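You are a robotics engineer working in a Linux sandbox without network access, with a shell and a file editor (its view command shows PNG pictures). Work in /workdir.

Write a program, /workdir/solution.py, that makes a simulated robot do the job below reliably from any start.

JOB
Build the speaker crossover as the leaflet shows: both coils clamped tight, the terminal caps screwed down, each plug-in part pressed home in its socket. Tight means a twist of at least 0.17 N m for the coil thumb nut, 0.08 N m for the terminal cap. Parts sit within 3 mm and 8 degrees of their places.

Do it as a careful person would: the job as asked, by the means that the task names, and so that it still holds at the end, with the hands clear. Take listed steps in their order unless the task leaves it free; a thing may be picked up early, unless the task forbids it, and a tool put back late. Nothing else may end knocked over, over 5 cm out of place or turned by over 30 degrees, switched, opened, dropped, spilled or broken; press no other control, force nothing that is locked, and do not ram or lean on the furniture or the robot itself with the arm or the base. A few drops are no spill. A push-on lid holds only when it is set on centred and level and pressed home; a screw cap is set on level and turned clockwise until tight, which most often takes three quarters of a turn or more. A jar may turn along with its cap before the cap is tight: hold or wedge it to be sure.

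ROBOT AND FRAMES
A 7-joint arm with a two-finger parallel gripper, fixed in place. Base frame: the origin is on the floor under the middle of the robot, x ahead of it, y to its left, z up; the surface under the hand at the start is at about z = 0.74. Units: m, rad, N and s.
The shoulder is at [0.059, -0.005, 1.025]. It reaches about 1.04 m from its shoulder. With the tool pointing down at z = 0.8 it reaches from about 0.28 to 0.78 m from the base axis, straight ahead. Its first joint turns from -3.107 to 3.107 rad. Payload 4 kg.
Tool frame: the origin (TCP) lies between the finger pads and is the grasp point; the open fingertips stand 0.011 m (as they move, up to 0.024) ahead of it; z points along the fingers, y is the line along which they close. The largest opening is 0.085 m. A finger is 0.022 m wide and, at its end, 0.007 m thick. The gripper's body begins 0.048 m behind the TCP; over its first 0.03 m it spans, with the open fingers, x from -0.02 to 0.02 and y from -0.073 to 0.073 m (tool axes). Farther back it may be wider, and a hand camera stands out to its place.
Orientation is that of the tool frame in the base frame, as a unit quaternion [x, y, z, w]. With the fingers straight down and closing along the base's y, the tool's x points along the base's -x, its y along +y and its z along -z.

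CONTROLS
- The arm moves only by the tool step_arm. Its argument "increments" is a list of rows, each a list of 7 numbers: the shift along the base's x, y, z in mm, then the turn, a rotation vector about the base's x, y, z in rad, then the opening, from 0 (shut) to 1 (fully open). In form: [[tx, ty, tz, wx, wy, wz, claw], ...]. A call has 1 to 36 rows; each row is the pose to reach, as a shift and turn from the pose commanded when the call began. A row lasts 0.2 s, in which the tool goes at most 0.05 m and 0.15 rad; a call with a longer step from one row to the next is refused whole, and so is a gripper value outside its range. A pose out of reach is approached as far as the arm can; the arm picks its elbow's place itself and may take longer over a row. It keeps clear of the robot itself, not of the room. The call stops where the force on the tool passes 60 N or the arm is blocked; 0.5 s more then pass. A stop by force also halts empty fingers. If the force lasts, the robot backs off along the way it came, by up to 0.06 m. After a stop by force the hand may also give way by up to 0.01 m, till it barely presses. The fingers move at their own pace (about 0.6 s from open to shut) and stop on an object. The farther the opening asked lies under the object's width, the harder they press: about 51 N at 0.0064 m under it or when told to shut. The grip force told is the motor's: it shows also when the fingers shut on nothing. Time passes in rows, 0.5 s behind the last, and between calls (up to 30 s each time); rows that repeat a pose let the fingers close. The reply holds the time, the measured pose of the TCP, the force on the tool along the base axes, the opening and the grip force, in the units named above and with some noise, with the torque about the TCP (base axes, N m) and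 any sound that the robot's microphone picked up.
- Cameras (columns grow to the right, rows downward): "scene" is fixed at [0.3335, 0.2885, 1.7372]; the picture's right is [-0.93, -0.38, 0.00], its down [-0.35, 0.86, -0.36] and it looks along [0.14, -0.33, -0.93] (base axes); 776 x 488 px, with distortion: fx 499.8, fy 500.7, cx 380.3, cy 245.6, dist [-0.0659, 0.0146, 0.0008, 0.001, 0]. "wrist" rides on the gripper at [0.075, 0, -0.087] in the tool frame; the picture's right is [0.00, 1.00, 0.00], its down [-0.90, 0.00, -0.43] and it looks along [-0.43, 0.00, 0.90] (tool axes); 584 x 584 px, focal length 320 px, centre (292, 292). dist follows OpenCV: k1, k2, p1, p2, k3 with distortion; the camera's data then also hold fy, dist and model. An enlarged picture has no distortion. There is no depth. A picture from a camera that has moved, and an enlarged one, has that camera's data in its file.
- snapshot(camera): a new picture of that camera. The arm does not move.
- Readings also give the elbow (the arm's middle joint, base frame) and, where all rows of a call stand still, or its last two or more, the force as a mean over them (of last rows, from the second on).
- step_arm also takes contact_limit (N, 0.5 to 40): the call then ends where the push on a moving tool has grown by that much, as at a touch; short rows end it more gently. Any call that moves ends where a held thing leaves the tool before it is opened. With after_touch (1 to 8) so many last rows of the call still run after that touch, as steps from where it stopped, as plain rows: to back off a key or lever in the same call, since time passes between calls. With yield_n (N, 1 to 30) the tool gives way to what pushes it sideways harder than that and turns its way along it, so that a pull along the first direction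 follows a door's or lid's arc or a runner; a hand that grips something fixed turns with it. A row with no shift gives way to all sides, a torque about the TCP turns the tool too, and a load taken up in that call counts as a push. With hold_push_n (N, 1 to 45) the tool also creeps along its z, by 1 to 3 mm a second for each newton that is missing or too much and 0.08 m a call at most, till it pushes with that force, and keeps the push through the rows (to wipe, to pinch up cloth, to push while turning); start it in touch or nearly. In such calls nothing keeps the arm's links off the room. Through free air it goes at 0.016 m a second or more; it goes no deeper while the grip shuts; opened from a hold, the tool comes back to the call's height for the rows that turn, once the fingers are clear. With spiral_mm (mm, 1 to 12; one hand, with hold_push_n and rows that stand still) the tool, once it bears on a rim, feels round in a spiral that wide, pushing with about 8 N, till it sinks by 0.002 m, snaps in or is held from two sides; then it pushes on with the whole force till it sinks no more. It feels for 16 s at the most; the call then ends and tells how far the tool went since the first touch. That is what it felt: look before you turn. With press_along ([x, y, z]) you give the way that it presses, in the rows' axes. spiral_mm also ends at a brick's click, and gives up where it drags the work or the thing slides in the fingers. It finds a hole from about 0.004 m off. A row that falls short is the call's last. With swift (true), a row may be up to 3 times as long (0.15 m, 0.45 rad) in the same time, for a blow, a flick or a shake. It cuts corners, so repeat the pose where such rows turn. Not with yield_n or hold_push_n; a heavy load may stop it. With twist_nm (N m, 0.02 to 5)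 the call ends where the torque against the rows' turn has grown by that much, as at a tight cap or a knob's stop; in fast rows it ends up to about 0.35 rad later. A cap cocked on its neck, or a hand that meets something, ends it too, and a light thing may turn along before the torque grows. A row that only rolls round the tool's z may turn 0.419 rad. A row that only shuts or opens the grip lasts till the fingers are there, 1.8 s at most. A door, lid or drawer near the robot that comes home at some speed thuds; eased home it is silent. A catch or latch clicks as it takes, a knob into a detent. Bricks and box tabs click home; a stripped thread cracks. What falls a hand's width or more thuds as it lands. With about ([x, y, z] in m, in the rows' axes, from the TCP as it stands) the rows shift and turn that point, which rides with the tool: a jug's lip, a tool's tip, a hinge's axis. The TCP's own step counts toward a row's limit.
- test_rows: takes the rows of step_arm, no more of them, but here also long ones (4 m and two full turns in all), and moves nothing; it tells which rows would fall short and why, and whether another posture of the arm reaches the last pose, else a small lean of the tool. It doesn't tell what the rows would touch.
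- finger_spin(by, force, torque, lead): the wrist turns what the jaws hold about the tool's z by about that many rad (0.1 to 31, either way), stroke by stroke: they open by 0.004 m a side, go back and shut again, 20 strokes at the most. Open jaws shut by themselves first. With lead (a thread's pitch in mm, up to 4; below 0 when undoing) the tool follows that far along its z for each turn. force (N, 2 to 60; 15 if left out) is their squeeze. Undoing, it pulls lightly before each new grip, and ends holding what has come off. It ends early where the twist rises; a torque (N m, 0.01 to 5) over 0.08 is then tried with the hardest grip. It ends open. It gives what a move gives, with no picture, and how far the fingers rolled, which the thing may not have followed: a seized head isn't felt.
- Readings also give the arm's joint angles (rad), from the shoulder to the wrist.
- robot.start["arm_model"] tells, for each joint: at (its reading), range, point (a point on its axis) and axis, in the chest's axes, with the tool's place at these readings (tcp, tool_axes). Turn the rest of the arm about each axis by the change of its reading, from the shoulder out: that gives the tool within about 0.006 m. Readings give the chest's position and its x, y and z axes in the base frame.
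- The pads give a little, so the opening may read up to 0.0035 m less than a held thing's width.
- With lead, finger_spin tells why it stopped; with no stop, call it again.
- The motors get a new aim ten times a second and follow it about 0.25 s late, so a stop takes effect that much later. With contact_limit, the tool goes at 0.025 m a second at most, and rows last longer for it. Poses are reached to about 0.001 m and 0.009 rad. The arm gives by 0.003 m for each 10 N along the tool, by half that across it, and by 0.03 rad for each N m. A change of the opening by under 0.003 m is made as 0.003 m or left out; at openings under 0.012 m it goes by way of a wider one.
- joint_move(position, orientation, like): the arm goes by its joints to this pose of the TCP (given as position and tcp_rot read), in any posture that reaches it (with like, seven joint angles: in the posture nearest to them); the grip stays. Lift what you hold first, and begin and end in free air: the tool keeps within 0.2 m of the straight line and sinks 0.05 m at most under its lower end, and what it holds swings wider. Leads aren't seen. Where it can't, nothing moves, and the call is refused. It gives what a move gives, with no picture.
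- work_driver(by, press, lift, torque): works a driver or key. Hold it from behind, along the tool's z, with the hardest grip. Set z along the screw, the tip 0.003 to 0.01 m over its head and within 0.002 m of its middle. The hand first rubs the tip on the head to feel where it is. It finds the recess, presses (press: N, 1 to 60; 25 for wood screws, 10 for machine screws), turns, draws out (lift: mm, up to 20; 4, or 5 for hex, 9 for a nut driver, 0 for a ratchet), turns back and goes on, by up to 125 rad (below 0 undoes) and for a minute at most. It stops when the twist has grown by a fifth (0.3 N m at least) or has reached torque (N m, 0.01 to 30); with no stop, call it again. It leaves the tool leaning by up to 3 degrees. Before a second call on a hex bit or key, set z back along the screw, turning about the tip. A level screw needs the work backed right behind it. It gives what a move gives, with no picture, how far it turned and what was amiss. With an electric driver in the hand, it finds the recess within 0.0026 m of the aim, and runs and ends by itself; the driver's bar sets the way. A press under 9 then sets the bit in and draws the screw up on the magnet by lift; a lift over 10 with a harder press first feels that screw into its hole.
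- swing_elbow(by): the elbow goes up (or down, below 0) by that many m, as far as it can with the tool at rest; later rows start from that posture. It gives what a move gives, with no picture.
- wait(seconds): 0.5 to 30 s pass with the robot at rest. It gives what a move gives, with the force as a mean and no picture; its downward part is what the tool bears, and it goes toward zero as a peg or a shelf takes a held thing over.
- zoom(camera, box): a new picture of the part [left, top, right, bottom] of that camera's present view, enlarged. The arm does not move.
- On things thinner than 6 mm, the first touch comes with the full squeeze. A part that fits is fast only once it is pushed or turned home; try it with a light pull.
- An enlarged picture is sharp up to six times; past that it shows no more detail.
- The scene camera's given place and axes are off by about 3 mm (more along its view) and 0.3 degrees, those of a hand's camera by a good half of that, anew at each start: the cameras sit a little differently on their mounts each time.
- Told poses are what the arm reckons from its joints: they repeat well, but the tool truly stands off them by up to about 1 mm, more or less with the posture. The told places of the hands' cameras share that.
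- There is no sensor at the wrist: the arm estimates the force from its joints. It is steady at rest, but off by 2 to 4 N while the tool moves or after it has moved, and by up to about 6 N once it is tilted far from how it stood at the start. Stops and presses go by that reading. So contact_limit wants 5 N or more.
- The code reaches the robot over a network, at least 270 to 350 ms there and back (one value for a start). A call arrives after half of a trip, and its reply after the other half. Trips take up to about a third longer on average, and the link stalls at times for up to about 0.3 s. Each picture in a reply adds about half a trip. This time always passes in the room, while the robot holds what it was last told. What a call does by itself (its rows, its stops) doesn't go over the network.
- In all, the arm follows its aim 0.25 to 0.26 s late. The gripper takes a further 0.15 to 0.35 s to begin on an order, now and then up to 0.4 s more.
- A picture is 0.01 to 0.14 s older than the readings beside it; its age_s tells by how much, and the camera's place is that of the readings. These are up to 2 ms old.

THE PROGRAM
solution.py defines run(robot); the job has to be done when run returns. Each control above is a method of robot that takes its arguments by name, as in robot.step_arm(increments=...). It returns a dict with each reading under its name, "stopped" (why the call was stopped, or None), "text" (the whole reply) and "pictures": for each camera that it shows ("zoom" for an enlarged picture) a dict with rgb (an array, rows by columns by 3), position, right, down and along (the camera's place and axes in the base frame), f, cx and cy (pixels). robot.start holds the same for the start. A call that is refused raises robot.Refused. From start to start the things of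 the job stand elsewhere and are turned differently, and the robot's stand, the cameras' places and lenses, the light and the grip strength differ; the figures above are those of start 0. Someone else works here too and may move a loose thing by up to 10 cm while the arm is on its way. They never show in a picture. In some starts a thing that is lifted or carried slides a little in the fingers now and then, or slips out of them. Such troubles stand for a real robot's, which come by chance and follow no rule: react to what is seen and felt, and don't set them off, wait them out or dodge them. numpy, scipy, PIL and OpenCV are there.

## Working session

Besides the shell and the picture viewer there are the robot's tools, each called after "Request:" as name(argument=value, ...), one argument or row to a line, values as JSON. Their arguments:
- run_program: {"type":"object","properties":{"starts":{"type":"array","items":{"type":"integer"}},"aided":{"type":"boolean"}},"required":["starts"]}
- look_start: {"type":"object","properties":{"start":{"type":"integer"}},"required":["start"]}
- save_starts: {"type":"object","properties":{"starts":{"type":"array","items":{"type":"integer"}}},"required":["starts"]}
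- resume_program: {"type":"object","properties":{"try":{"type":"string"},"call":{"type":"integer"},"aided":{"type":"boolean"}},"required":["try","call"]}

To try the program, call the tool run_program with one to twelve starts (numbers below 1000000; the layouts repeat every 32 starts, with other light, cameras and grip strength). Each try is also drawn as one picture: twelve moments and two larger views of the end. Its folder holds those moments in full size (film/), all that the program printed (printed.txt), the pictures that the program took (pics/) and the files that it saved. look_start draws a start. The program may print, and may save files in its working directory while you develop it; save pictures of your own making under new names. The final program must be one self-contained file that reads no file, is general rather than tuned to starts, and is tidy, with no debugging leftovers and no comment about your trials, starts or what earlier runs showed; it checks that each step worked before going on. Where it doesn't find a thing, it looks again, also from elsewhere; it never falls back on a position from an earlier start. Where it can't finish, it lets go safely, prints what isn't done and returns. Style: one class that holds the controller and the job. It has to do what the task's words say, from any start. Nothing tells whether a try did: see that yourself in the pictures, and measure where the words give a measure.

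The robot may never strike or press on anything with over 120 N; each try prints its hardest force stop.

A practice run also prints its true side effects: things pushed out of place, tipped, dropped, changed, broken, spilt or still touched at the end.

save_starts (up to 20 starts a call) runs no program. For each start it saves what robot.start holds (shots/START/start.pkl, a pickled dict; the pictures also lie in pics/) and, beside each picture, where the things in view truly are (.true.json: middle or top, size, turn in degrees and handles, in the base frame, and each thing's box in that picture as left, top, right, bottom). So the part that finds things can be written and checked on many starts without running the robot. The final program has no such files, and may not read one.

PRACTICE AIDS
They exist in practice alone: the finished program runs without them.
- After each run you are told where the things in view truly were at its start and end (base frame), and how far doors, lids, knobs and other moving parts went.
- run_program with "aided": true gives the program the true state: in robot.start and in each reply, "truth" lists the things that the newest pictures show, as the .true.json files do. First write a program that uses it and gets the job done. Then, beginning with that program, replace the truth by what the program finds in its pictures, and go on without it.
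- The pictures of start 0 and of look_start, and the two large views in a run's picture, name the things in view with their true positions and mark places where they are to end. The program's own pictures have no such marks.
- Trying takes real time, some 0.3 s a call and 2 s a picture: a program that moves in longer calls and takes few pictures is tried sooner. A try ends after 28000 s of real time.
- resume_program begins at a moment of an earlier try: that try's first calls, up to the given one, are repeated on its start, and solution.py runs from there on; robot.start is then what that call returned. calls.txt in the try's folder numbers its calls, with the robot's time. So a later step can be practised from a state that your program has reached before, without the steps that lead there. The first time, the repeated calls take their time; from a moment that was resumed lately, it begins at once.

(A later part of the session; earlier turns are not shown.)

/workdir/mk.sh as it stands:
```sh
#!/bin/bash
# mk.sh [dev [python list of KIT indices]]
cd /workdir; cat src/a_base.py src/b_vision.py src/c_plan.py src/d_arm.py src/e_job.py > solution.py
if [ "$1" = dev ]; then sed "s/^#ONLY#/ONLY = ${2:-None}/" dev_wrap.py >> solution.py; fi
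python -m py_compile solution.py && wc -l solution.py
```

```bash
cd /workdir && cat src/c_plan.py src/d_arm.py
```

```text
# ---------------------------------------------------------------- room for the hand

MOST_LEAN = 61  # degrees from straight down

# The cloth to the left of the mat; the leads and the amplifier to its right.
SURROUNDINGS = [block((-900, -420, -300, 400), 45), block((420, 900, -300, 400), 10), block((395, 900, 235, 700), 150)]


def finger_tip(width):
    """How far the fingertips stand ahead of the TCP at this opening."""
    return np.sqrt(57.1 ** 2 - (width / 2 - 4.9) ** 2) - 32.5


@cache
def hand_points(width):
    """Balls (x, y, z, radius) in the tool frame that outline the hand; the bulky pieces have a margin."""
    tip, pad = finger_tip(width), width / 2
    half = [(x, pad + y, tip, 0) for x in (-11, -5.5, 0, 5.5, 11) for y in (0, 7)]
    half += [(x, pad + y, tip - z, 0) for x in (-11, 11) for y in (0, 7) for z in (6, 13, 22, 36)]
    half += [(x, pad + 13, tip - z, 0) for x in (-7.5, 0, 7.5) for z in (6, 14, 24)]
    half += [(x, pad + y, tip - z, 2) for x in (-10, 10) for y, z in ((17, 36), (27, 42), (35, 48))]
    half += [ball for x in (-15, 15) for ball in np.linspace((x, pad + 8, tip - 42, 4), (x, 13, -76, 4), 6)[:3]]
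    half += [(x, y, -48, 2) for x in (-20, 20) for y in (0, 25, 50, min(pad + 40, 73))]
    half += [(side * x, y, z, 2) for side in (-1, 1) for x, y, z in ((19, 45, -64), (28, 36, -79), (30, 18, -79))]
    half += [(87, 13, -83, 3), (101, 13, -108, 3), (65, 13, -92, 3), (-53, 14, -82, 2), (-53, 14, -122, 2),
             (-36, 14, -82, 2), (85, 48, -145, 4), (85, 48, -170, 4), (85, 0, -158, 8), (35, 48, -158, 8)]
    axis = [(0, 0, -z, radius) for z, radius in ((115, 42), (150, 50), (200, 52), (255, 55), (310, 62))]
    return np.array(half + [(x, -y, z, radius) for x, y, z, radius in half] + axis, float)


def clearance(tools, width, solids):
    """For each tool pose, the least gap between the hand and the solids, up to 30."""
    tools, balls = np.asarray(tools), hand_points(width)
    points = np.einsum('nij,pj->npi', tools[:, :3, :3], balls[:, :3]) + tools[:, None, :3, 3]
    middles = points.mean(0)
    margins = np.linalg.norm(points - middles, axis=2).max(0) + balls[:, 3] + 30
    gaps = np.full(len(tools), 30.0)
    for solid in solids:
        near = distance(solid, middles) < margins
        if near.any():
            gaps = np.minimum(gaps, (distance(solid, points[:, near]) - balls[near, 3]).min(1))
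    return gaps


def tightness(tools, widths, solids, least):
    """For each tool pose, a cost for having little room at these openings; endless under the least gap."""
    gaps = np.min([clearance(tools, width, solids) for width in widths], 0)
    return np.where(gaps < least, np.inf, 0.5 * ramp(-gaps, -3.5, -1) + 3 * np.maximum(1 - gaps, 0))


def arm_strain(tool, shoulder):
    """How awkward a pose is for the arm with its elbow up: 0 is easy, over 1 is out of reach."""
    upper_arm, forearm, hand = 420.8, 314.3, 309.5
    span = tool[:3, 3] - hand * tool[:3, 2] - shoulder
    length = np.linalg.norm(span)
    stretch = max((length - 660) / 58, (300 - length) / 50, 0)
    if stretch > 1:
        return stretch
    ahead = span / length
    up = np.array([0, 0, 1]) - ahead * ahead[2]
    along = (upper_arm ** 2 - forearm ** 2 + length ** 2) / (2 * length)
    elbow = ahead * along + up / np.linalg.norm(up) * np.sqrt(upper_arm ** 2 - along ** 2)
    bend = np.degrees(np.arccos(np.clip((span - elbow) @ tool[:3, 2] / forearm, -1, 1)))
    return max(stretch, (bend - 98) / 15)


def between(start, goal, stride, extra_turn=0):
    """Poses in small steps up to the goal; the yaw goes the short way round, plus the extra turn."""
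    (lean, yaw), (last_lean, last_yaw) = lean_and_yaw(start), lean_and_yaw(goal)
    swing, way = wrap(last_yaw - yaw) + extra_turn, goal[:3, 3] - start[:3, 3]
    angle = np.hypot(np.radians(swing), np.linalg.norm(last_lean - lean))
    angle += 0.3 * min(abs(np.radians(swing)), np.linalg.norm(last_lean - lean))
    count = int(max(np.linalg.norm(way) / stride, angle / 0.14)) + 1
    return [tool_pose(start[:3, 3] + way * share, yaw + swing * share, lean + (last_lean - lean) * share)
            for share in np.arange(1, count + 1) / count]


def backed_off(tool, length):
    """The tool drawn back upwards, in the plane between its pads."""
    way = np.array([0, 0, 1]) - tool[:3, 1] * tool[2, 1]
    return shift(*way * length / np.linalg.norm(way)) @ tool


# ---------------------------------------------------------------- ways to hold a part

# tools: poses of the tool in the part's frame, all turned alike; costs: how slight or lopsided each hold is.
Holds = namedtuple('Holds', 'tools costs width pitch')
# direct: whether the part can be mounted from this grip. Other grips serve to set it down in a better way.
Grip = namedtuple('Grip', 'tool opening width direct')


def slightness(bite):
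    """The cost of a grip that reaches so far past the part's edge: on a slight one the fingertips ride off."""
    return 6 * ramp(-bite, -4.5, -2)


@lru_cache(2)
def holds_of(spec):
    """The grips on two opposite sides of a part, rated by how much of those sides the pads cover."""
    length, thickness, height = spec.size
    sides = [((90, 270), length, thickness), ((0, 180), thickness, length)]
    if spec.round:
        sides = [(range(0, 360, 15), length, 0)]
    tips = np.mgrid[-14:15:2, 0:1, -8:17].reshape(3, -1).T + (0, 0, 0.5)
    rim, found = 2.5 if spec.round else 1.5, []
    for yaws, width, breadth in sides:
        face = np.mgrid[-0.47:0.47:17j, 0:1, -0.47:0.47:17j].reshape(3, -1).T * (breadth, 0, height)
        for pitch in range(-180, 180, 5):
            turned = turn('y', pitch) @ DOWN
            points = face @ turned[:3, :3]
            covered = (np.abs(points[:, 0] - tips[:, :1]) < 11 - rim) & (points[:, 2] < tips[:, 2:] - rim)
            extent = covered.mean(1) * height if spec.round else np.sqrt(covered.mean(1) * height * breadth)
            middles = covered @ points / np.maximum(covered.sum(1, keepdims=True), 1)
            costs = ramp(-extent, -11, -3) + np.linalg.norm(middles, axis=1) / 30 + np.abs(middles - tips)[:, 0] / 20
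            costs += slightness(tips[:, 2] - np.where(covered, points[:, 2] - 0.4, np.inf).min(1))
            usable = (extent > 3.4) & (tips[:, 2] - (hull(spec)[0] @ turned[:3, 2]).min() < 34)
            tools = np.repeat(turned[None], usable.sum(), 0)
            tools[:, :3, 3] = carry(turned, tips[usable] - (0, 0, finger_tip(width)))
            found += [Holds(turn('z', yaw) @ tools, costs[usable], width, pitch) for yaw in yaws]
    return found


def pinches_of(spec, part):
    """Rough grips from all sides, by whatever faces, corners or pins stand out: (tool pose, width, cost)."""
    points = carry(part, np.vstack(hull(spec)))
    lowest = max(points[:, 2].min(), ground(*part[:2, 3]))
    for yaw, pitch, aside in product(range(0, 360, 10), (0, 15, -15, 30, -30), (0, 3, -3, 6, -6)):
        tips = shift(*part[:2, 3], lowest + 1.5 + 11 * abs(np.sin(np.radians(pitch))))
        tips = tips @ turn('z', yaw) @ shift(x=aside) @ turn('y', pitch) @ DOWN
        x, y, z = carry(inv(tips), points).T
        x, y, z = (values[(np.abs(x) < 11.5) & (z < 0)] for values in (x, y, z))
        if len(y) > 5:
            low, high = y.min(), y.max()
            ends = y < low + 1.2, y > high - 1.2
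            first, second = (x[end].mean() for end in ends)
            cost = abs(first - second) / 6 + abs(first + second) / 30 + abs(pitch) / 40
            cost += slightness(min(1 - z[end].min() for end in ends))
            yield tips @ shift(y=(low + high) / 2, z=-finger_tip(high - low)), round(high - low), cost


@cache
def rests_of(spec):
    """The ways a part can be set down: which of its directions then points down, and a cost for what is left to do."""
    angles = np.radians(np.arange(0, 360, 5 if spec.round else 180))
    around = [np.array([np.sin(angle), np.cos(angle), 0]) for angle in angles]
    up = np.array([0, 0, 1.0])
    if spec.pitch:
        return [(down, 0.8 * down[0] ** 2) for down in around] + [(up, 6)]
    return [(-up, 0), (up, 0 if spec.kind == 'disc' else 12)] + [(down, 6) for down in around]


def best_rest(spec, tool):
    """For a tool pose in the part's frame: the cost of the best way to set the part down, and its direction down."""
    downs, costs = map(np.array, zip(*rests_of(spec)))
    leans = np.arccos(np.clip(downs @ tool[:3, 2], -1, 1))
    costs = costs + leans ** 2 + 2 * np.abs(downs @ tool[:3, 1]) + 100 * (leans > np.radians(MOST_LEAN))
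    return costs.min(), downs[costs.argmin()]


def resting(spec, down):
    """The part's pose on the mat's level with this direction down, over the origin."""
    rotation, _ = Rotation.align_vectors([(0, 0, -1)], [down])
    depth = np.hypot(*down[:2]) * spec.size[1] / 2 + abs(down[2]) * spec.size[2] / 2
    return pose((0, 0, MAT_TOP + depth), rotation.as_rotvec())


def seats_of(spec):
    """All poses in which the part sits right in its place."""
    return seat_of(spec) @ spins('z', (0, 180) if spec.pitch else range(0, 360, 30))


class Trouble(Exception):
    """A step did not work out."""


class Crossover:
    """The controller and the job."""

    def __init__(self, robot):
        self.robot = robot
        self.reading = robot.start
        self.width = 85.0
        self.lag = np.eye(4)  # the commanded pose in the frame of the measured one
        self.frame = np.eye(4)
        self.camera = inv(self.hand) @ camera_pose(robot.start['pictures']['wrist'])
        self.camera_error = np.eye(4)
        self.leaflet = Solid(shift(0, 160, 0) @ turn('x', -15) @ shift(0, 50, 135), (280, 50, 135), 0)
        self.white = None
        self.loose = {}  # the poses of the parts that lie about, by spec
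        self.mounted = []
        self.carried = None  # the spec of the part last taken up
        self.held = None  # its pose in the tool frame, while it is held
        self.surveys = 0
        self.attempt = 0  # at the present part
        self.misses = 0  # at its place
        self.snapped = False  # whether it was heard to snap home
        self.doubted = []  # (spec, point) where a closer look showed no such part
        self.barred = []  # tool poses that did not work out

    # ------------------------------------------------------------ moving

    @property
    def hand(self):
        """The measured pose of the tool."""
        rotvec = Rotation.from_quat(self.reading['tcp_rot']).as_rotvec()
        return inv(self.frame) @ pose(np.array(self.reading['position']) * 1000, rotvec)

    @property
    def aim(self):
        """The commanded pose of the tool, from which rows count."""
        return self.hand @ self.lag

    @property
    def shoulder(self):
        return carry(inv(self.frame), (60, 0, 1025))

    def solids(self, without=None):
        """All that the hand has to keep clear of."""
        loose = [(spec, part) for spec, part in self.loose.items() if spec != without]
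        return (fixtures() + SURROUNDINGS + [self.leaflet] + [body_of(spec, part, 1.5) for spec, part in loose]
                + [pins_of(spec, part) for spec, part in loose if spec.pitch]
                + [body_of(spec, seat_of(spec)) for spec in self.mounted if spec != without])

    def rows(self, path):
        """The rows that lead through the poses of the path."""
        axes, start, rows, last = self.frame[:3, :3], self.aim, [], np.zeros(3)
        for tool in path:
            rotvec = rotvec_of(tool @ inv(start))
            other_way = rotvec * (1 - 2 * np.pi / max(np.linalg.norm(rotvec), 1e-9))
            last = min(rotvec, other_way, key=lambda option: np.linalg.norm(option - last))
            rows.append([*map(float, axes @ (tool - start)[:3, 3]), *map(float, axes @ last), self.width / 85])
        return rows

    def command(self, control, **arguments):
        """Uses a control that leaves the arm at rest where it ends."""
        self.reading, self.lag = control(**arguments), np.eye(4)
        self.snapped |= 'snap' in str(self.reading.get('heard'))
        return self.reading['stopped']

    def follow(self, path, **options):
        """Runs a path of small steps; tells why it ended early, if it did."""
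        while path:
            rows = self.rows(path[:36])
            count = next((index for index, row in enumerate(rows) if np.linalg.norm(row[3:6]) > 3), len(rows))
            if self.command(self.robot.step_arm, increments=rows[:count], **options):
                return self.reading['stopped']
            lag, path = inv(self.hand) @ path[count - 1], path[count:]
            if np.linalg.norm(lag[:3, 3]) > 15 or np.linalg.norm(rotvec_of(lag)) > 0.1:
                return 'out of reach'
            self.lag = lag
        return None

    def glide(self, path):
        """Runs a path through free air and lets the arm settle, so that its reading tells the commanded pose."""
        stopped = self.follow(path + path[-1:] * 3)
        gap = max(np.linalg.norm(self.lag[:3, 3]), 150 * np.linalg.norm(rotvec_of(self.lag)))
        kept = 0.5 / max(gap, 1)
        self.lag = pose(kept * self.lag[:3, 3], kept * rotvec_of(self.lag))
        return stopped

    def move(self, goal, stride=40):
        return self.glide(between(self.aim, goal, stride))

    def in_reach(self, path):
        picks = np.unique(np.linspace(0, len(path) - 1, 36).round().astype(int))
        rows = self.rows(path)
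        try:
            return 'would fall short' not in self.robot.test_rows(increments=[rows[index] for index in picks])
        except self.robot.Refused:
            return False

    def wrist_roll(self, tool):
        """The last joint's angle in this pose, roughly, in degrees; its stops lie near 180 either way."""
        return wrap(lean_and_yaw(tool)[1] - bearing(tool[:3, 3] - 309.5 * tool[:3, 2] - self.shoulder) - 180)

    def routes(self, goal, level):
        """Paths to the goal by way of a safe level, the likeliest first."""
        start = self.aim
        joints = np.degrees(self.reading['joint angles'])
        roll = joints[6] - joints[4] * np.cos(np.radians(joints[5]))
        roll += wrap(self.wrist_roll(start) - roll)
        rolled = roll + wrap(lean_and_yaw(goal)[1] - lean_and_yaw(start)[1])
        rolled += wrap(self.wrist_roll(goal) - rolled)
        extra_turns = sorted((0, -360, 360), key=lambda extra: abs(rolled + extra) + 0.07 * abs(extra))[:2]
        first, last = (placed(tool, (*tool[:2, 3], max(tool[2, 3], level))) for tool in (start, goal))
        middle = np.array([*(self.shoulder[:2] + (0, 480)), level + 40])
        # A lean to one side decides which way round the wrist swings where it is stretched out.
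        for (early, late), extra in product(((0, 0), (0.4, 0), (-0.4, 0), (0, 0.4), (0, -0.4)), extra_turns):
            up, over = (placed(pose(rotvec=(0, sway / 2, 0)) @ tool, tool[:3, 3])
                        for tool, sway in ((first, early), (last, late)))
            if early == late:
                yield between(start, up, 40) + between(up, over, 45, extra) + between(over, goal, 30)
            before, after = (tool_pose(middle, lean_and_yaw(tool)[1], (0, sway, 0))
                             for tool, sway in ((start, early), (goal, late)))
            yield (between(start, up, 40) + between(up, before, 45) + between(before, after, 45, extra)
                   + between(after, over, 45) + between(over, goal, 30))

    def travel(self, goal, then=()):
        """Goes to a pose in free air, on a route from whose end the poses `then` are in reach too."""
        onward = [step for before, after in zip([goal, *then], then) for step in between(before, after, 40)]
        level = 105 if self.held is None else 130 if self.carried.pitch else 118
        for fresh_posture in (False, True):
            if fresh_posture:
                self.unwind(goal)
            for path in self.routes(goal, level):
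                gaps = clearance([self.hand] + path, self.width, [self.leaflet])
                if gaps.min() > min(gaps[0], gaps[-1], 12) - 2 and self.in_reach(path + onward):
                    if stopped := self.glide(path):
                        raise Trouble(stopped)
                    return
        self.barred.append(goal)
        raise Trouble('no route for the arm')

    def unwind(self, goal):
        """Takes the plain posture, high over the table, with the wrist rolled for this goal."""
        self.move(shift(z=max(170 - self.hand[2, 3], 0)) @ self.aim)
        for roll, height in product((np.clip(self.wrist_roll(goal), -140, 140), 0), (220, 340)):
            tool = self.frame @ tool_pose((*(self.shoulder[:2] + (0, 450)), height), roll + 270)
            like = [np.radians(bearing(self.frame[:3, 1])), 0.3, 0, 1.6, 0, 1.25, np.radians(roll)]
            with suppress(self.robot.Refused):
                self.command(self.robot.joint_move, position=(tool[:3, 3] / 1000).tolist(), like=[*map(float, like)],
                             orientation=Rotation.from_matrix(tool[:3, :3]).as_quat().tolist())
                return

    def effort(self, tool):
        """A cost for choosing between poses: awkwardness, lean, the turn that it takes to get there, past failures."""
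        strain, roll = arm_strain(tool, self.shoulder), self.wrist_roll(tool)
        if strain > 0.9:
            return np.inf
        failures = sum(np.linalg.norm((tool - other)[:3, 3]) < 60 and np.linalg.norm((tool - other)[:3, :3]) < 0.45
                       for other in self.barred)
        return (strain + np.radians(lean_of(tool)) + abs(roll - self.wrist_roll(self.hand)) / 200
                + 0.5 * ramp(abs(roll), 150, 180) + 2 * failures)

    def easiest(self, tools, width, room, without=None, costs=0):
        """The index of the easiest of these poses among those that leave the hand so much room."""
        costs = np.array([self.effort(tool) for tool in tools]) + costs
        order = np.argsort(costs)[:np.isfinite(costs).sum()]
        for first in range(0, len(order), 40):
            some = order[first:first + 40]
            roomy = clearance(np.array(tools)[some], width, self.solids(without)) > room
            if roomy.any():
                return some[roomy.argmax()]
        raise Trouble('no room for the hand')

    def set_fingers(self, width):
        self.width = float(np.clip(width, 0, 85))
        self.follow([self.aim])

    def feel_way(self, goal, force, slowly=0):
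        """Goes towards the goal until something is touched, the last stretch of this length very slowly."""
        start = self.aim
        length = np.linalg.norm((goal - start)[:3, 3])
        way = (goal - start)[:3, 3] / max(length, 1e-9)
        near = shift(*-way * min(slowly, length)) @ goal
        stopped = self.follow(between(start, near, 4) + between(near, goal, 1), contact_limit=force)
        if stopped:
            self.lag = inv(self.hand) @ placed(goal, start[:3, 3] + way * ((self.hand - start)[:3, 3] @ way))
        return stopped

    def press(self, lowest):
        """Aims ever lower, which the arm's give turns into a growing push, until a part snaps home, the push is
        at its limit or the hand is down at the lowest level. Then eases off, and tells how hard it pushed."""
        for _ in range(10):
            low = shift(z=-3) @ self.aim
            stopped = self.command(self.robot.step_arm, increments=self.rows(between(self.aim, low, 0.8)))
            push = self.reading['wrist_force'][2]
            if not stopped:
                self.lag = inv(self.hand) @ low
            if stopped or self.snapped or push > MOST_PUSH or self.hand[2, 3] < lowest:
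                break
        self.move(placed(self.aim, self.hand[:3, 3] - (0, 0, 0.5)), stride=3)
        return push

    def back_off(self, length):
        self.move(backed_off(self.aim, length), stride=15)

    # ------------------------------------------------------------ looking

    def view_of(self, picture):
        return make_view(picture, inv(self.frame) @ camera_pose(picture) @ self.camera_error)

    def crop(self, tool, point, radius):
        """The square of the hand camera's picture that holds a ball round the point, or None if it is behind."""
        lens = self.robot.start['pictures']['wrist']
        x, y, depth = carry(inv(tool @ self.camera), point)
        if depth < 30:
            return None
        column, row = lens['cx'] + lens['f'] * x / depth, lens['cy'] + lens['f'] * y / depth
        half = max(lens['f'] * radius * np.linalg.norm((x, y, depth)) / depth ** 2, 48)
        return np.array([column - half, row - half, column + half, row + half])

    def is_hidden(self, spec, tool):
        """Whether other things keep the hand camera in this pose from seeing the part's place."""
        sight = np.linspace(spec.place, carry(tool, self.camera[:3, 3]), 30)[3:]
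        return any(distance(body_of(other, seat_of(other)), sight).min() < 1 for other in self.mounted)

    def take_picture(self, point, radius):
        box = np.clip(self.crop(self.hand, point, radius), 0, 584).round().astype(int)
        return self.robot.zoom(camera='wrist', box=box.tolist())['pictures']['zoom']

    def look(self, point, radius, offset, rolls=None):
        """A picture of the ball round the point, taken from about that offset, with no finger in the way."""
        point = np.asarray(point, float)
        outward = np.append((point - self.shoulder)[:2], 0)
        outward /= np.linalg.norm(outward)
        yaws = [bearing(outward) + 180 + roll for roll in rolls or range(-165, 166, 30)]
        yaws += [] if rolls else [lean_and_yaw(self.hand)[1]]
        tools, costs = [], []
        for back in (0, -40, 40, 80, 120, 170, 220):
            for lean in np.radians([0, 12, 24, 36, -12]):
                for yaw in yaws:
                    tool = tool_pose((0, 0, 0), yaw, lean * np.cross(outward, (0, 0, 1)))
                    tool[:3, 3] = point + offset - back * outward - carry(tool, self.camera[:3, 3])
                    box = self.crop(tool, point, radius)
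                    if box is not None:
                        tools.append(tool)
                        costs.append(abs(back) / 50 + max(-box[:2].min(), box[2] - 584, box[3] - 345, 0) / 15)
        self.width = 85.0
        self.travel(tools[self.easiest(tools, self.width, 12, costs=costs)])
        return self.take_picture(point, radius)

    def locate_board(self):
        """Finds the job frame with both cameras, moving the arm aside if it hides too much."""
        pictures, home = list(self.robot.start['pictures'].values()), self.hand
        for angle in (40, -40, 0, None):
            score, frame = find_mat([make_view(picture, camera_pose(picture)) for picture in pictures])
            if score > (0.2 if angle is None else 0.4):
                self.frame = frame
                return
            if angle is not None:
                self.move(turn('z', angle - bearing(home[:3, 3])) @ home)
                pictures += [self.robot.snapshot(camera=name)['pictures'][name] for name in ('scene', 'wrist')]
        raise Trouble('the board was not found')

    def calibrate(self, known):
        """Fits the board's pose and the hand camera's true mount to the free sockets' bores, seen from several sides.
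        Once they are known, one look tells whether the board has been shifted."""
        rough, mount, seen = self.frame, self.camera_error, []
        bores = np.vstack([bores_of(spec) for spec in KIT if spec.pitch and spec not in self.mounted])
        spread = (5, 5, 0.05, 1, *[0.01] * 6) if known else (30, 30, 0.1, 5, 2, 2, 2, 1.2, 1.2, 1.2)

        def residuals(values):
            self.frame = rough @ pose(values[:3], (0, 0, values[3] / 100))
            self.camera_error = mount @ pose(values[4:7], values[7:] / 300)
            errors = [values / spread * 0.4]
            for picture, points, pixels in seen:
                view = self.view_of(picture)
                scale = np.linalg.norm(points - view.eye, axis=1, keepdims=True) / picture['f']
                errors.append(((project(view, points) - pixels) * scale).ravel())
            return np.concatenate(errors)

        values = np.zeros(10)
        sign = -1 if self.wrist_roll(self.hand) > 0 else 1
        for count, roll in enumerate((-150, -60, 30, 120, 150, -20, -110, 75)):
            middle = bores.mean(0) + (np.ptp(bores[:, 0]) * 0.3 * (-1) ** count * (count > 0), 0, 0)
            height = 230 if count == 0 else 160
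            picture = self.look(middle, 0.47 * height, (0, 0, height), None if known and not count else [sign * roll])
            points, pixels = find_bores(self.view_of(picture), bores, 12 if known or seen else 30)
            if len(points):
                seen.append((picture, points, pixels))
                if known and len(seen) == 1 and np.median(np.hypot(*residuals(values)[10:].reshape(-1, 2).T)) < 0.8:
                    return
                values = least_squares(residuals, values, loss='soft_l1', f_scale=0.3).x
                if np.median(np.abs(residuals(values)[10:])) < 0.4 and len(seen) >= 4:
                    return
        self.frame = rough
        if not known:
            raise Trouble('the sockets were not found')
```

```bash
cd /workdir && ./mk.sh dev && cp -r src /tmp/src_035 && df -h /workdir | tail -1 && free -m
```

```text
1768 solution.py
/dev/vda        252G  5.4G   76G   7% /
               total        used        free      shared  buff/cache   available
Mem:            3984         364        3253          13         609        3620
Swap:              0           0           0
```

Request:
run_program(
  starts=[77,78,96,97,98,100,101,102,103,105],
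  aided=true,
)

```text
start 77: the program ran to its end; ended at 2183 s after 875 calls; force stops 0; side effects: none; picture: runs/035_start77/film.png
truly, at the start (base frame, m): large copper coil middle [0.591, 0.372, 0.762], turned -93.0 degrees; coil clamp disc middle [0.541, 0.517, 0.751], turned -17.0 degrees; small copper coil middle [0.48, 0.337, 0.76], turned -27.0 degrees; coil clamp disc middle [0.324, 0.339, 0.753], turned -44.0 degrees; coil thumb nut middle [0.339, 0.218, 0.755], turned 156.0 degrees; coil thumb nut middle [0.361, 0.062, 0.755], turned -36.0 degrees; terminal cap middle [0.408, 0.512, 0.749], turned -177.0 degrees; terminal cap middle [0.301, 0.282, 0.758], turned 37.0 degrees; bass capacitor middle [0.637, -0.087, 0.762], turned -47.0 degrees; midrange capacitor middle [0.622, -0.018, 0.758], turned 34.0 degrees; film capacitor middle [0.68, -0.034, 0.755], turned 60.0 degrees; cement resistor middle [0.404, 0.033, 0.754], turned 9.0 degrees; cement resistor middle [0.363, -0.156, 0.754], turned 37.0 degrees; speaker relay middle [0.374, -0.032, 0.755], turned 161.0 degrees; speaker fuse middle [0.45, -0.053, 0.754], turned 117.0 degrees; green signal lead middle [0.684, -0.282, 0.742]
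truly, at the end (base frame, m): large copper coil middle [0.547, 0.24, 0.774], turned -101.0 degrees; coil clamp disc middle [0.547, 0.24, 0.791], turned -43.0 degrees; small copper coil middle [0.558, 0.169, 0.772], turned -49.0 degrees; coil clamp disc middle [0.558, 0.169, 0.787], turned -67.0 degrees; coil thumb nut middle [0.547, 0.24, 0.801], turned 121.0 degrees; coil thumb nut middle [0.558, 0.169, 0.797], turned -51.0 degrees; terminal cap middle [0.577, 0.112, 0.778], turned 162.0 degrees; terminal cap middle [0.585, 0.066, 0.778], turned -4.0 degrees; bass capacitor middle [0.475, 0.237, 0.786], turned 99.0 degrees; midrange capacitor middle [0.481, 0.193, 0.781], turned -81.0 degrees; film capacitor middle [0.489, 0.148, 0.778], turned 99.0 degrees; cement resistor middle [0.519, 0.107, 0.778], turned 99.0 degrees; cement resistor middle [0.482, 0.1, 0.778], turned -81.0 degrees; speaker relay middle [0.526, 0.063, 0.779], turned -81.0 degrees; speaker fuse middle [0.489, 0.057, 0.777], turned 99.0 degrees; crossover board middle [0.528, 0.156, 0.777], turned -81.0 degrees
The crossover is built.

start 78: the program ran to its end; ended at 2114 s after 838 calls; force stops 0; side effects: none; picture: runs/035_start78/film.png
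truly, at the start (base frame, m): large copper coil middle [0.827, 0.382, 0.76], turned 148.0 degrees; coil clamp disc middle [0.511, 0.372, 0.753], turned -93.0 degrees; small copper coil middle [0.762, 0.31, 0.76], turned -8.0 degrees; coil clamp disc middle [0.528, 0.225, 0.753], turned 6.0 degrees; coil thumb nut middle [0.607, 0.362, 0.755], turned 14.0 degrees; coil thumb nut middle [0.587, 0.437, 0.755], turned 128.0 degrees; terminal cap middle [0.543, 0.041, 0.758], turned -36.0 degrees; terminal cap middle [0.452, 0.105, 0.749], turned -36.0 degrees; bass capacitor middle [0.882, -0.25, 0.753], turned -40.0 degrees; midrange capacitor middle [0.738, -0.111, 0.758], turned -40.0 degrees; film capacitor middle [0.659, -0.17, 0.756], turned 168.0 degrees; cement resistor middle [0.525, -0.253, 0.748], turned -7.0 degrees; cement resistor middle [0.578, -0.153, 0.754], turned 164.0 degrees; speaker relay middle [0.522, -0.034, 0.755], turned 17.0 degrees; speaker fuse middle [0.497, -0.154, 0.754], turned -59.0 degrees
truly, at the end (base frame, m): large copper coil middle [0.728, 0.178, 0.774], turned 130.0 degrees; coil clamp disc middle [0.725, 0.106, 0.787], turned -136.0 degrees; small copper coil middle [0.724, 0.107, 0.772], turned -25.0 degrees; coil clamp disc middle [0.728, 0.178, 0.791], turned -9.0 degrees; coil thumb nut middle [0.728, 0.179, 0.801], turned 1.0 degrees; coil thumb nut middle [0.725, 0.107, 0.797], turned 76.0 degrees; terminal cap middle [0.732, 0.046, 0.778], turned -46.0 degrees; terminal cap middle [0.73, 0.0, 0.778], turned -63.0 degrees; bass capacitor middle [0.656, 0.19, 0.786], turned -92.0 degrees; midrange capacitor middle [0.655, 0.146, 0.781], turned -92.0 degrees; film capacitor middle [0.653, 0.1, 0.779], turned 88.0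 degrees; cement resistor middle [0.675, 0.053, 0.778], turned 88.0 degrees; cement resistor middle [0.637, 0.054, 0.778], turned 88.0 degrees; speaker relay middle [0.673, 0.009, 0.779], turned 88.0 degrees; speaker fuse middle [0.635, 0.01, 0.777], turned 88.0 degrees; crossover board middle [0.693, 0.1, 0.777], turned -92.0 degrees
The crossover is built.

start 96: the program ran to its end; ended at 2015 s after 777 calls; force stops 0; side effects: none; picture: runs/035_start96/film.png
truly, at the start (base frame, m): large copper coil middle [0.635, 0.247, 0.762], turned 157.0 degrees; coil clamp disc middle [0.572, 0.323, 0.753], turned 9.0 degrees; small copper coil middle [0.701, 0.129, 0.757], turned 11.0 degrees; coil clamp disc middle [0.365, 0.123, 0.753], turned -20.0 degrees; coil thumb nut middle [0.422, 0.158, 0.755], turned 3.0 degrees; coil thumb nut middle [0.432, 0.276, 0.755], turned 4.0 degrees; terminal cap middle [0.395, -0.113, 0.758], turned -135.0 degrees; terminal cap middle [0.543, 0.217, 0.758], turned 73.0 degrees; bass capacitor middle [0.703, -0.096, 0.753], turned -16.0 degrees; midrange capacitor middle [0.66, -0.217, 0.749], turned 9.0 degrees; film capacitor middle [0.604, -0.188, 0.756], turned -99.0 degrees; cement resistor middle [0.389, -0.367, 0.745], turned -118.0 degrees; cement resistor middle [0.316, -0.161, 0.754], turned 3.0 degrees; speaker relay middle [0.338, -0.28, 0.758], turned -121.0 degrees; speaker fuse middle [0.483, -0.324, 0.754], turned 65.0 degrees; grey job board middle [0.5, 0.0, 0.749], turned -98.0 degrees
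truly, at the end (base frame, m): large copper coil middle [0.597, 0.067, 0.774], turned 136.0 degrees; coil clamp disc middle [0.597, 0.067, 0.791], turned -13.0 degrees; small copper coil middle [0.587, -0.004, 0.772], turned 15.0 degrees; coil clamp disc middle [0.587, -0.004, 0.787], turned -41.0 degrees; coil thumb nut middle [0.588, -0.004, 0.797], turned -22.0 degrees; coil thumb nut middle [0.598, 0.067, 0.801], turned -27.0 degrees; terminal cap middle [0.589, -0.065, 0.778], turned -114.0 degrees; terminal cap middle [0.583, -0.111, 0.778], turned 38.0 degrees; bass capacitor middle [0.527, 0.085, 0.786], turned 82.0 degrees; midrange capacitor middle [0.521, 0.041, 0.781], turned -98.0 degrees; film capacitor middle [0.515, -0.004, 0.779], turned -98.0 degrees; cement resistor middle [0.532, -0.053, 0.778], turned -98.0 degrees; cement resistor middle [0.495, -0.048, 0.778], turned -98.0 degrees; speaker relay middle [0.526, -0.097, 0.779], turned -98.0 degrees; speaker fuse middle [0.489, -0.091, 0.777], turned -98.0 degrees; crossover board middle [0.555, -0.008, 0.777], turned -98.0 degrees
The crossover is built.

start 97: the program ran to its end; ended at 2769 s after 1209 calls; force stops 0; side effects: none; picture: runs/035_start97/film.png
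truly, at the start (base frame, m): large copper coil middle [0.69, 0.313, 0.762], turned 5.0 degrees; coil clamp disc middle [0.417, 0.481, 0.753], turned -86.0 degrees; small copper coil middle [0.725, 0.38, 0.76], turned -164.0 degrees; coil clamp disc middle [0.567, 0.41, 0.753], turned 153.0 degrees; coil thumb nut middle [0.591, 0.456, 0.755], turned -107.0 degrees; coil thumb nut middle [0.384, 0.154, 0.755], turned 38.0 degrees; terminal cap middle [0.45, 0.254, 0.758], turned 55.0 degrees; terminal cap middle [0.451, 0.364, 0.758], turned 150.0 degrees; bass capacitor middle [0.783, 0.283, 0.753], turned 37.0 degrees; midrange capacitor middle [0.565, -0.023, 0.758], turned -31.0 degrees; film capacitor middle [0.643, -0.111, 0.756], turned -145.0 degrees; cement resistor middle [0.622, -0.179, 0.754], turned -108.0 degrees; cement resistor middle [0.662, -0.192, 0.754], turned 7.0 degrees; speaker relay middle [0.354, -0.017, 0.753], turned -171.0 degrees; speaker fuse middle [0.38, 0.055, 0.754], turned 56.0 degrees; grey job board middle [0.547, 0.154, 0.749], turned -95.0 degrees
truly, at the end (base frame, m): large copper coil middle [0.642, 0.226, 0.774], turned -5.0 degrees; coil clamp disc middle [0.635, 0.154, 0.787], turned -112.0 degrees; small copper coil middle [0.636, 0.154, 0.772], turned 171.0 degrees; coil clamp disc middle [0.643, 0.226, 0.791], turned 107.0 degrees; coil thumb nut middle [0.642, 0.226, 0.801], turned -146.0 degrees; coil thumb nut middle [0.635, 0.154, 0.797], turned 8.0 degrees; terminal cap middle [0.639, 0.093, 0.778], turned 33.0 degrees; terminal cap middle [0.635, 0.047, 0.778], turned 116.0 degrees; bass capacitor middle [0.571, 0.241, 0.786], turned 84.0 degrees; midrange capacitor middle [0.567, 0.197, 0.781], turned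 84.0 degrees; film capacitor middle [0.563, 0.151, 0.779], turned -96.0 degrees; cement resistor middle [0.582, 0.103, 0.778], turned 84.0 degrees; cement resistor middle [0.544, 0.107, 0.778], turned 84.0 degrees; speaker relay middle [0.578, 0.059, 0.779], turned 84.0 degrees; speaker fuse middle [0.54, 0.063, 0.777], turned 84.0 degrees; crossover board middle [0.603, 0.149, 0.777], turned -96.0 degrees
The crossover is built.

start 98: the program ran to its end; ended at 2336 s after 934 calls; force stops 0; side effects: none; picture: runs/035_start98/film.png
truly, at the start (base frame, m): large copper coil middle [0.61, 0.277, 0.762], turned -6.0 degrees; coil clamp disc middle [0.743, 0.419, 0.753], turned -86.0 degrees; small copper coil middle [0.724, 0.364, 0.76], turned -148.0 degrees; coil clamp disc middle [0.368, 0.024, 0.753], turned 13.0 degrees; coil thumb nut middle [0.467, 0.226, 0.755], turned -128.0 degrees; coil thumb nut middle [0.45, 0.414, 0.755], turned 166.0 degrees; terminal cap middle [0.525, 0.366, 0.758], turned 29.0 degrees; terminal cap middle [0.45, -0.153, 0.758], turned 166.0 degrees; bass capacitor middle [0.609, -0.154, 0.761], turned 21.0 degrees; midrange capacitor middle [0.67, -0.113, 0.758], turned 38.0 degrees; film capacitor middle [0.612, -0.221, 0.756], turned -139.0 degrees; cement resistor middle [0.412, -0.031, 0.754], turned -81.0 degrees; cement resistor middle [0.382, 0.116, 0.754], turned 17.0 degrees; speaker relay middle [0.472, 0.13, 0.755], turned 16.0 degrees; speaker fuse middle [0.531, -0.144, 0.754], turned 18.0 degrees; grey job board middle [0.533, 0.1, 0.749], turned -97.0 degrees
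truly, at the end (base frame, m): large copper coil middle [0.63, 0.17, 0.774], turned -25.0 degrees; coil clamp disc middle [0.62, 0.098, 0.787], turned -90.0 degrees; small copper coil middle [0.62, 0.098, 0.772], turned -168.0 degrees; coil clamp disc middle [0.629, 0.17, 0.791], turned 20.0 degrees; coil thumb nut middle [0.621, 0.098, 0.797], turned -140.0 degrees; coil thumb nut middle [0.63, 0.169, 0.801], turned 120.0 degrees; terminal cap middle [0.623, 0.037, 0.778], turned 1.0 degrees; terminal cap middle [0.618, -0.009, 0.778], turned -172.0 degrees; bass capacitor middle [0.559, 0.186, 0.786], turned -97.0 degrees; midrange capacitor middle [0.554, 0.142, 0.781], turned 83.0 degrees; film capacitor middle [0.548, 0.097, 0.778], turned 83.0 degrees; cement resistor middle [0.566, 0.048, 0.778], turned -97.0 degrees; cement resistor middle [0.529, 0.053, 0.778], turned 83.0 degrees; speaker relay middle [0.561, 0.005, 0.779], turned 83.0 degrees; speaker fuse middle [0.523, 0.009, 0.777], turned -97.0 degrees; crossover board middle [0.588, 0.094, 0.777], turned -97.0 degrees
The crossover is built.

start 100: the program ran to its end; ended at 2079 s after 753 calls; force stops 0; side effects: none; picture: runs/035_start100/film.png
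truly, at the start (base frame, m): large copper coil middle [0.526, 0.368, 0.762], turned -52.0 degrees; coil clamp disc middle [0.433, 0.409, 0.753], turned 104.0 degrees; small copper coil middle [0.614, 0.379, 0.76], turned -44.0 degrees; coil clamp disc middle [0.346, 0.324, 0.753], turned -96.0 degrees; coil thumb nut middle [0.374, 0.224, 0.755], turned -13.0 degrees; coil thumb nut middle [0.599, 0.522, 0.755], turned -84.0 degrees; terminal cap middle [0.511, -0.047, 0.758], turned 37.0 degrees; terminal cap middle [0.4, 0.442, 0.758], turned -173.0 degrees; bass capacitor middle [0.704, 0.167, 0.76], turned -25.0 degrees; midrange capacitor middle [0.723, 0.138, 0.749], turned 24.0 degrees; film capacitor middle [0.692, 0.021, 0.756], turned 128.0 degrees; cement resistor middle [0.404, -0.046, 0.754], turned 134.0 degrees; cement resistor middle [0.714, -0.114, 0.754], turned -65.0 degrees; speaker relay middle [0.52, -0.117, 0.755], turned 56.0 degrees; speaker fuse middle [0.409, 0.004, 0.754], turned -159.0 degrees; grey job board middle [0.523, 0.178, 0.749], turned -81.0 degrees
truly, at the end (base frame, m): large copper coil middle [0.597, 0.271, 0.774], turned -68.0 degrees; coil clamp disc middle [0.608, 0.2, 0.787], turned 88.0 degrees; small copper coil middle [0.609, 0.2, 0.772], turned -46.0 degrees; coil clamp disc middle [0.597, 0.271, 0.791], turned -118.0 degrees; coil thumb nut middle [0.597, 0.272, 0.801], turned -38.0 degrees; coil thumb nut middle [0.608, 0.2, 0.797], turned -104.0 degrees; terminal cap middle [0.628, 0.143, 0.778], turned 73.0 degrees; terminal cap middle [0.636, 0.098, 0.778], turned 144.0 degrees; bass capacitor middle [0.524, 0.268, 0.786], turned 99.0 degrees; midrange capacitor middle [0.532, 0.224, 0.781], turned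 99.0 degrees; film capacitor middle [0.539, 0.179, 0.779], turned -81.0 degrees; cement resistor middle [0.57, 0.138, 0.778], turned -81.0 degrees; cement resistor middle [0.533, 0.131, 0.778], turned 99.0 degrees; speaker relay middle [0.577, 0.094, 0.778], turned 99.0 degrees; speaker fuse middle [0.54, 0.088, 0.777], turned 99.0 degrees; crossover board middle [0.578, 0.187, 0.777], turned -81.0 degrees
The crossover is built.

start 101: the program ran to its end; ended at 2103 s after 784 calls; force stops 0; side effects: none; picture: runs/035_start101/film.png
truly, at the start (base frame, m): large copper coil middle [0.592, 0.477, 0.762], turned -79.0 degrees; coil clamp disc middle [0.376, 0.359, 0.753], turned 158.0 degrees; small copper coil middle [0.685, 0.415, 0.76], turned 134.0 degrees; coil clamp disc middle [0.469, 0.176, 0.753], turned 110.0 degrees; coil thumb nut middle [0.406, 0.457, 0.755], turned 71.0 degrees; coil thumb nut middle [0.536, 0.329, 0.755], turned -102.0 degrees; terminal cap middle [0.436, 0.114, 0.758], turned -122.0 degrees; terminal cap middle [0.372, 0.287, 0.758], turned -52.0 degrees; bass capacitor middle [0.736, -0.075, 0.761], turned -18.0 degrees; midrange capacitor middle [0.766, 0.061, 0.752], turned 72.0 degrees; film capacitor middle [0.641, -0.094, 0.756], turned -2.0 degrees; cement resistor middle [0.441, 0.294, 0.754], turned -111.0 degrees; cement resistor middle [0.439, -0.026, 0.754], turned 87.0 degrees; speaker relay middle [0.649, -0.137, 0.755], turned 82.0 degrees; speaker fuse middle [0.412, -0.04, 0.748], turned -49.0 degrees; green signal lead middle [0.781, -0.248, 0.742]
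truly, at the end (base frame, m): large copper coil middle [0.629, 0.27, 0.774], turned -86.0 degrees; coil clamp disc middle [0.629, 0.27, 0.791], turned 143.0 degrees; small copper coil middle [0.642, 0.2, 0.772], turned 112.0 degrees; coil clamp disc middle [0.642, 0.2, 0.787], turned 111.0 degrees; coil thumb nut middle [0.629, 0.27, 0.801], turned 20.0 degrees; coil thumb nut middle [0.643, 0.2, 0.797], turned -124.0 degrees; terminal cap middle [0.664, 0.143, 0.778], turned -108.0 degrees; terminal cap middle [0.672, 0.097, 0.778], turned -94.0 degrees; bass capacitor middle [0.557, 0.265, 0.786], turned 101.0 degrees; midrange capacitor middle [0.565, 0.222, 0.781], turned 101.0 degrees; film capacitor middle [0.574, 0.177, 0.779], turned 101.0 degrees; cement resistor middle [0.606, 0.136, 0.778], turned 101.0 degrees; cement resistor middle [0.568, 0.129, 0.778], turned 101.0 degrees; speaker relay middle [0.614, 0.093, 0.779], turned 101.0 degrees; speaker fuse middle [0.577, 0.085, 0.777], turned 101.0 degrees; crossover board middle [0.613, 0.186, 0.777], turned -79.0 degrees
The crossover is built.

start 102: the program ran to its end; ended at 2175 s after 856 calls; force stops 0; side effects: none; picture: runs/035_start102/film.png
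truly, at the start (base frame, m): large copper coil middle [0.478, 0.586, 0.762], turned 91.0 degrees; coil clamp disc middle [0.451, 0.656, 0.744], turned -118.0 degrees; small copper coil middle [0.526, 0.506, 0.76], turned -150.0 degrees; coil clamp disc middle [0.301, 0.58, 0.753], turned 170.0 degrees; coil thumb nut middle [0.343, 0.178, 0.755], turned -61.0 degrees; coil thumb nut middle [0.368, 0.593, 0.755], turned -119.0 degrees; terminal cap middle [0.336, 0.248, 0.758], turned -93.0 degrees; terminal cap middle [0.266, 0.478, 0.758], turned -114.0 degrees; bass capacitor middle [0.605, 0.057, 0.762], turned -141.0 degrees; midrange capacitor middle [0.64, 0.132, 0.758], turned 100.0 degrees; film capacitor middle [0.544, -0.017, 0.756], turned -170.0 degrees; cement resistor middle [0.385, -0.076, 0.754], turned 77.0 degrees; cement resistor middle [0.381, 0.14, 0.754], turned -78.0 degrees; speaker relay middle [0.284, 0.155, 0.754], turned -33.0 degrees; speaker fuse middle [0.53, -0.1, 0.745], turned -117.0 degrees
truly, at the end (base frame, m): large copper coil middle [0.501, 0.37, 0.774], turned 90.0 degrees; coil clamp disc middle [0.501, 0.37, 0.791], turned -137.0 degrees; small copper coil middle [0.519, 0.3, 0.772], turned -154.0 degrees; coil clamp disc middle [0.519, 0.301, 0.787], turned 135.0 degrees; coil thumb nut middle [0.519, 0.3, 0.797], turned -81.0 degrees; coil thumb nut middle [0.502, 0.37, 0.801], turned -145.0 degrees; terminal cap middle [0.544, 0.244, 0.778], turned -117.0 degrees; terminal cap middle [0.555, 0.2, 0.778], turned -151.0 degrees; bass capacitor middle [0.43, 0.36, 0.786], turned -76.0 degrees; midrange capacitor middle [0.441, 0.318, 0.781], turned -76.0 degrees; film capacitor middle [0.452, 0.273, 0.778], turned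 -76.0 degrees; cement resistor middle [0.487, 0.234, 0.778], turned -76.0 degrees; cement resistor middle [0.45, 0.225, 0.778], turned -76.0 degrees; speaker relay middle [0.497, 0.191, 0.778], turned -76.0 degrees; speaker fuse middle [0.461, 0.182, 0.777], turned 104.0 degrees; crossover board middle [0.49, 0.284, 0.777], turned -76.0 degrees
The crossover is built.

start 103: the program ran to its end; ended at 1922 s after 714 calls; force stops 0; side effects: none; picture: runs/035_start103/film.png
truly, at the start (base frame, m): large copper coil middle [0.595, 0.414, 0.762], turned 134.0 degrees; coil clamp disc middle [0.469, 0.546, 0.752], turned 83.0 degrees; small copper coil middle [0.628, 0.291, 0.758], turned -66.0 degrees; coil clamp disc middle [0.403, 0.124, 0.753], turned -63.0 degrees; coil thumb nut middle [0.565, 0.527, 0.755], turned 177.0 degrees; coil thumb nut middle [0.37, 0.312, 0.755], turned -128.0 degrees; terminal cap middle [0.323, 0.308, 0.758], turned 87.0 degrees; terminal cap middle [0.542, -0.093, 0.758], turned -125.0 degrees; bass capacitor middle [0.663, 0.188, 0.752], turned 26.0 degrees; midrange capacitor middle [0.65, -0.014, 0.758], turned -14.0 degrees; film capacitor middle [0.628, 0.059, 0.756], turned 13.0 degrees; cement resistor middle [0.315, 0.235, 0.754], turned 24.0 degrees; cement resistor middle [0.399, 0.232, 0.754], turned -71.0 degrees; speaker relay middle [0.525, 0.02, 0.755], turned 149.0 degrees; speaker fuse middle [0.477, -0.121, 0.754], turned -163.0 degrees
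truly, at the end (base frame, m): large copper coil middle [0.538, 0.281, 0.774], turned 141.0 degrees; coil clamp disc middle [0.538, 0.281, 0.791], turned 41.0 degrees; small copper coil middle [0.551, 0.21, 0.772], turned -67.0 degrees; coil clamp disc middle [0.551, 0.21, 0.787], turned -55.0 degrees; coil thumb nut middle [0.538, 0.281, 0.801], turned 130.0 degrees; coil thumb nut middle [0.551, 0.21, 0.797], turned -163.0 degrees; terminal cap middle [0.571, 0.153, 0.778], turned 70.0 degrees; terminal cap middle [0.579, 0.108, 0.778], turned -78.0 degrees; bass capacitor middle [0.465, 0.276, 0.786], turned 100.0 degrees; midrange capacitor middle [0.473, 0.233, 0.781], turned 100.0 degrees; film capacitor middle [0.481, 0.188, 0.778], turned 100.0 degrees; cement resistor middle [0.513, 0.147, 0.778], turned 100.0 degrees; cement resistor middle [0.476, 0.14, 0.778], turned -80.0 degrees; speaker relay middle [0.521, 0.104, 0.778], turned -80.0 degrees; speaker fuse middle [0.484, 0.096, 0.777], turned -80.0 degrees; crossover board middle [0.52, 0.197, 0.777], turned -80.0 degrees
The crossover is built.

start 105: the program ran to its end; ended at 2073 s after 842 calls; force stops 0; side effects: none; picture: runs/035_start105/film.png
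truly, at the start (base frame, m): large copper coil middle [0.796, 0.349, 0.762], turned 177.0 degrees; coil clamp disc middle [0.524, 0.257, 0.753], turned -86.0 degrees; small copper coil middle [0.735, 0.234, 0.76], turned 59.0 degrees; coil clamp disc middle [0.463, 0.188, 0.753], turned 173.0 degrees; coil thumb nut middle [0.79, 0.415, 0.75], turned -5.0 degrees; coil thumb nut middle [0.47, 0.027, 0.755], turned -87.0 degrees; terminal cap middle [0.634, 0.242, 0.758], turned 22.0 degrees; terminal cap middle [0.457, 0.304, 0.758], turned 86.0 degrees; bass capacitor middle [0.68, -0.114, 0.762], turned 59.0 degrees; midrange capacitor middle [0.555, -0.139, 0.758], turned 138.0 degrees; film capacitor middle [0.628, -0.229, 0.756], turned 118.0 degrees; cement resistor middle [0.475, 0.235, 0.754], turned -134.0 degrees; cement resistor middle [0.394, -0.143, 0.754], turned 159.0 degrees; speaker relay middle [0.398, -0.081, 0.755], turned -88.0 degrees; speaker fuse middle [0.49, -0.263, 0.749], turned -131.0 degrees; grey job board middle [0.581, 0.094, 0.749], turned -102.0 degrees
truly, at the end (base frame, m): large copper coil middle [0.683, 0.156, 0.774], turned 157.0 degrees; coil clamp disc middle [0.668, 0.085, 0.787], turned -101.0 degrees; small copper coil middle [0.668, 0.085, 0.772], turned 65.0 degrees; coil clamp disc middle [0.683, 0.155, 0.791], turned 146.0 degrees; coil thumb nut middle [0.668, 0.085, 0.797], turned 52.0 degrees; coil thumb nut middle [0.683, 0.155, 0.801], turned -75.0 degrees; terminal cap middle [0.666, 0.024, 0.778], turned 4.0 degrees; terminal cap middle [0.657, -0.021, 0.778], turned 32.0 degrees; bass capacitor middle [0.614, 0.178, 0.786], turned -102.0 degrees; midrange capacitor middle [0.605, 0.135, 0.781],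 turned 78.0 degrees; film capacitor middle [0.596, 0.09, 0.779], turned 78.0 degrees; cement resistor middle [0.61, 0.039, 0.778], turned 78.0 degrees; cement resistor middle [0.573, 0.047, 0.778], turned 78.0 degrees; speaker relay middle [0.601, -0.003, 0.779], turned 78.0 degrees; speaker fuse middle [0.564, 0.004, 0.777], turned 78.0 degrees; crossover board middle [0.636, 0.083, 0.777], turned -102.0 degrees
The crossover is built.
```

```bash
cd /workdir; for r in runs/035_*; do echo "== $r"; grep '!!' $r/log.txt | cut -c1-150; grep -o "'heard': '[a-z ,]*'" $r/log.txt | sort | uniq -c | tr '\n' ' '; echo; done
```

```text
== runs/035_start100
2079.0 !! The crossover is built.

== runs/035_start101
 335.6 !! small coil's disc: the fingers missed it
2102.6 !! The crossover is built.

== runs/035_start102
1563.5 !! fuse: stopped in row 20: the held thing left the tool; the commanded pose is now the measured one
2174.5 !! The crossover is built.

== runs/035_start103
1921.6 !! The crossover is built.

== runs/035_start105
 923.3 !! red terminal cap: the fingers missed it
2073.2 !! The crossover is built.

== runs/035_start77
 860.0 !! red terminal cap: it slipped out of the fingers
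1447.6 !! relay: stopped in row 8: the held thing left the tool; the commanded pose is now the measured one
1657.2 !! fuse: stopped in row 11: the held thing left the tool; the commanded pose is now the measured one
2182.4 !! The crossover is built.
      1 'heard': 'thud' 
== runs/035_start78
1372.7 !! relay: it is not where it was seen
2113.4 !! The crossover is built.

== runs/035_start96
1721.8 !! midrange capacitor: the fingers met something
2014.5 !! The crossover is built.

== runs/035_start97
 137.8 !! large coil: it is not where it was seen
 223.0 !! large coil: the fingers missed it
 301.7 !! large coil: it is not where it was seen
 669.7 !! small coil's disc: it is not where it was seen
1698.4 !! white resistor: it is not where it was seen
2603.2 !! bass capacitor: it does not go on
2768.9 !! The crossover is built.
      1 'heard': 'snap' 
== runs/035_start98
 195.9 !! small coil: it is not where it was seen
 556.8 !! small coil's disc: it is not where it was seen
2335.8 !! The crossover is built.
```

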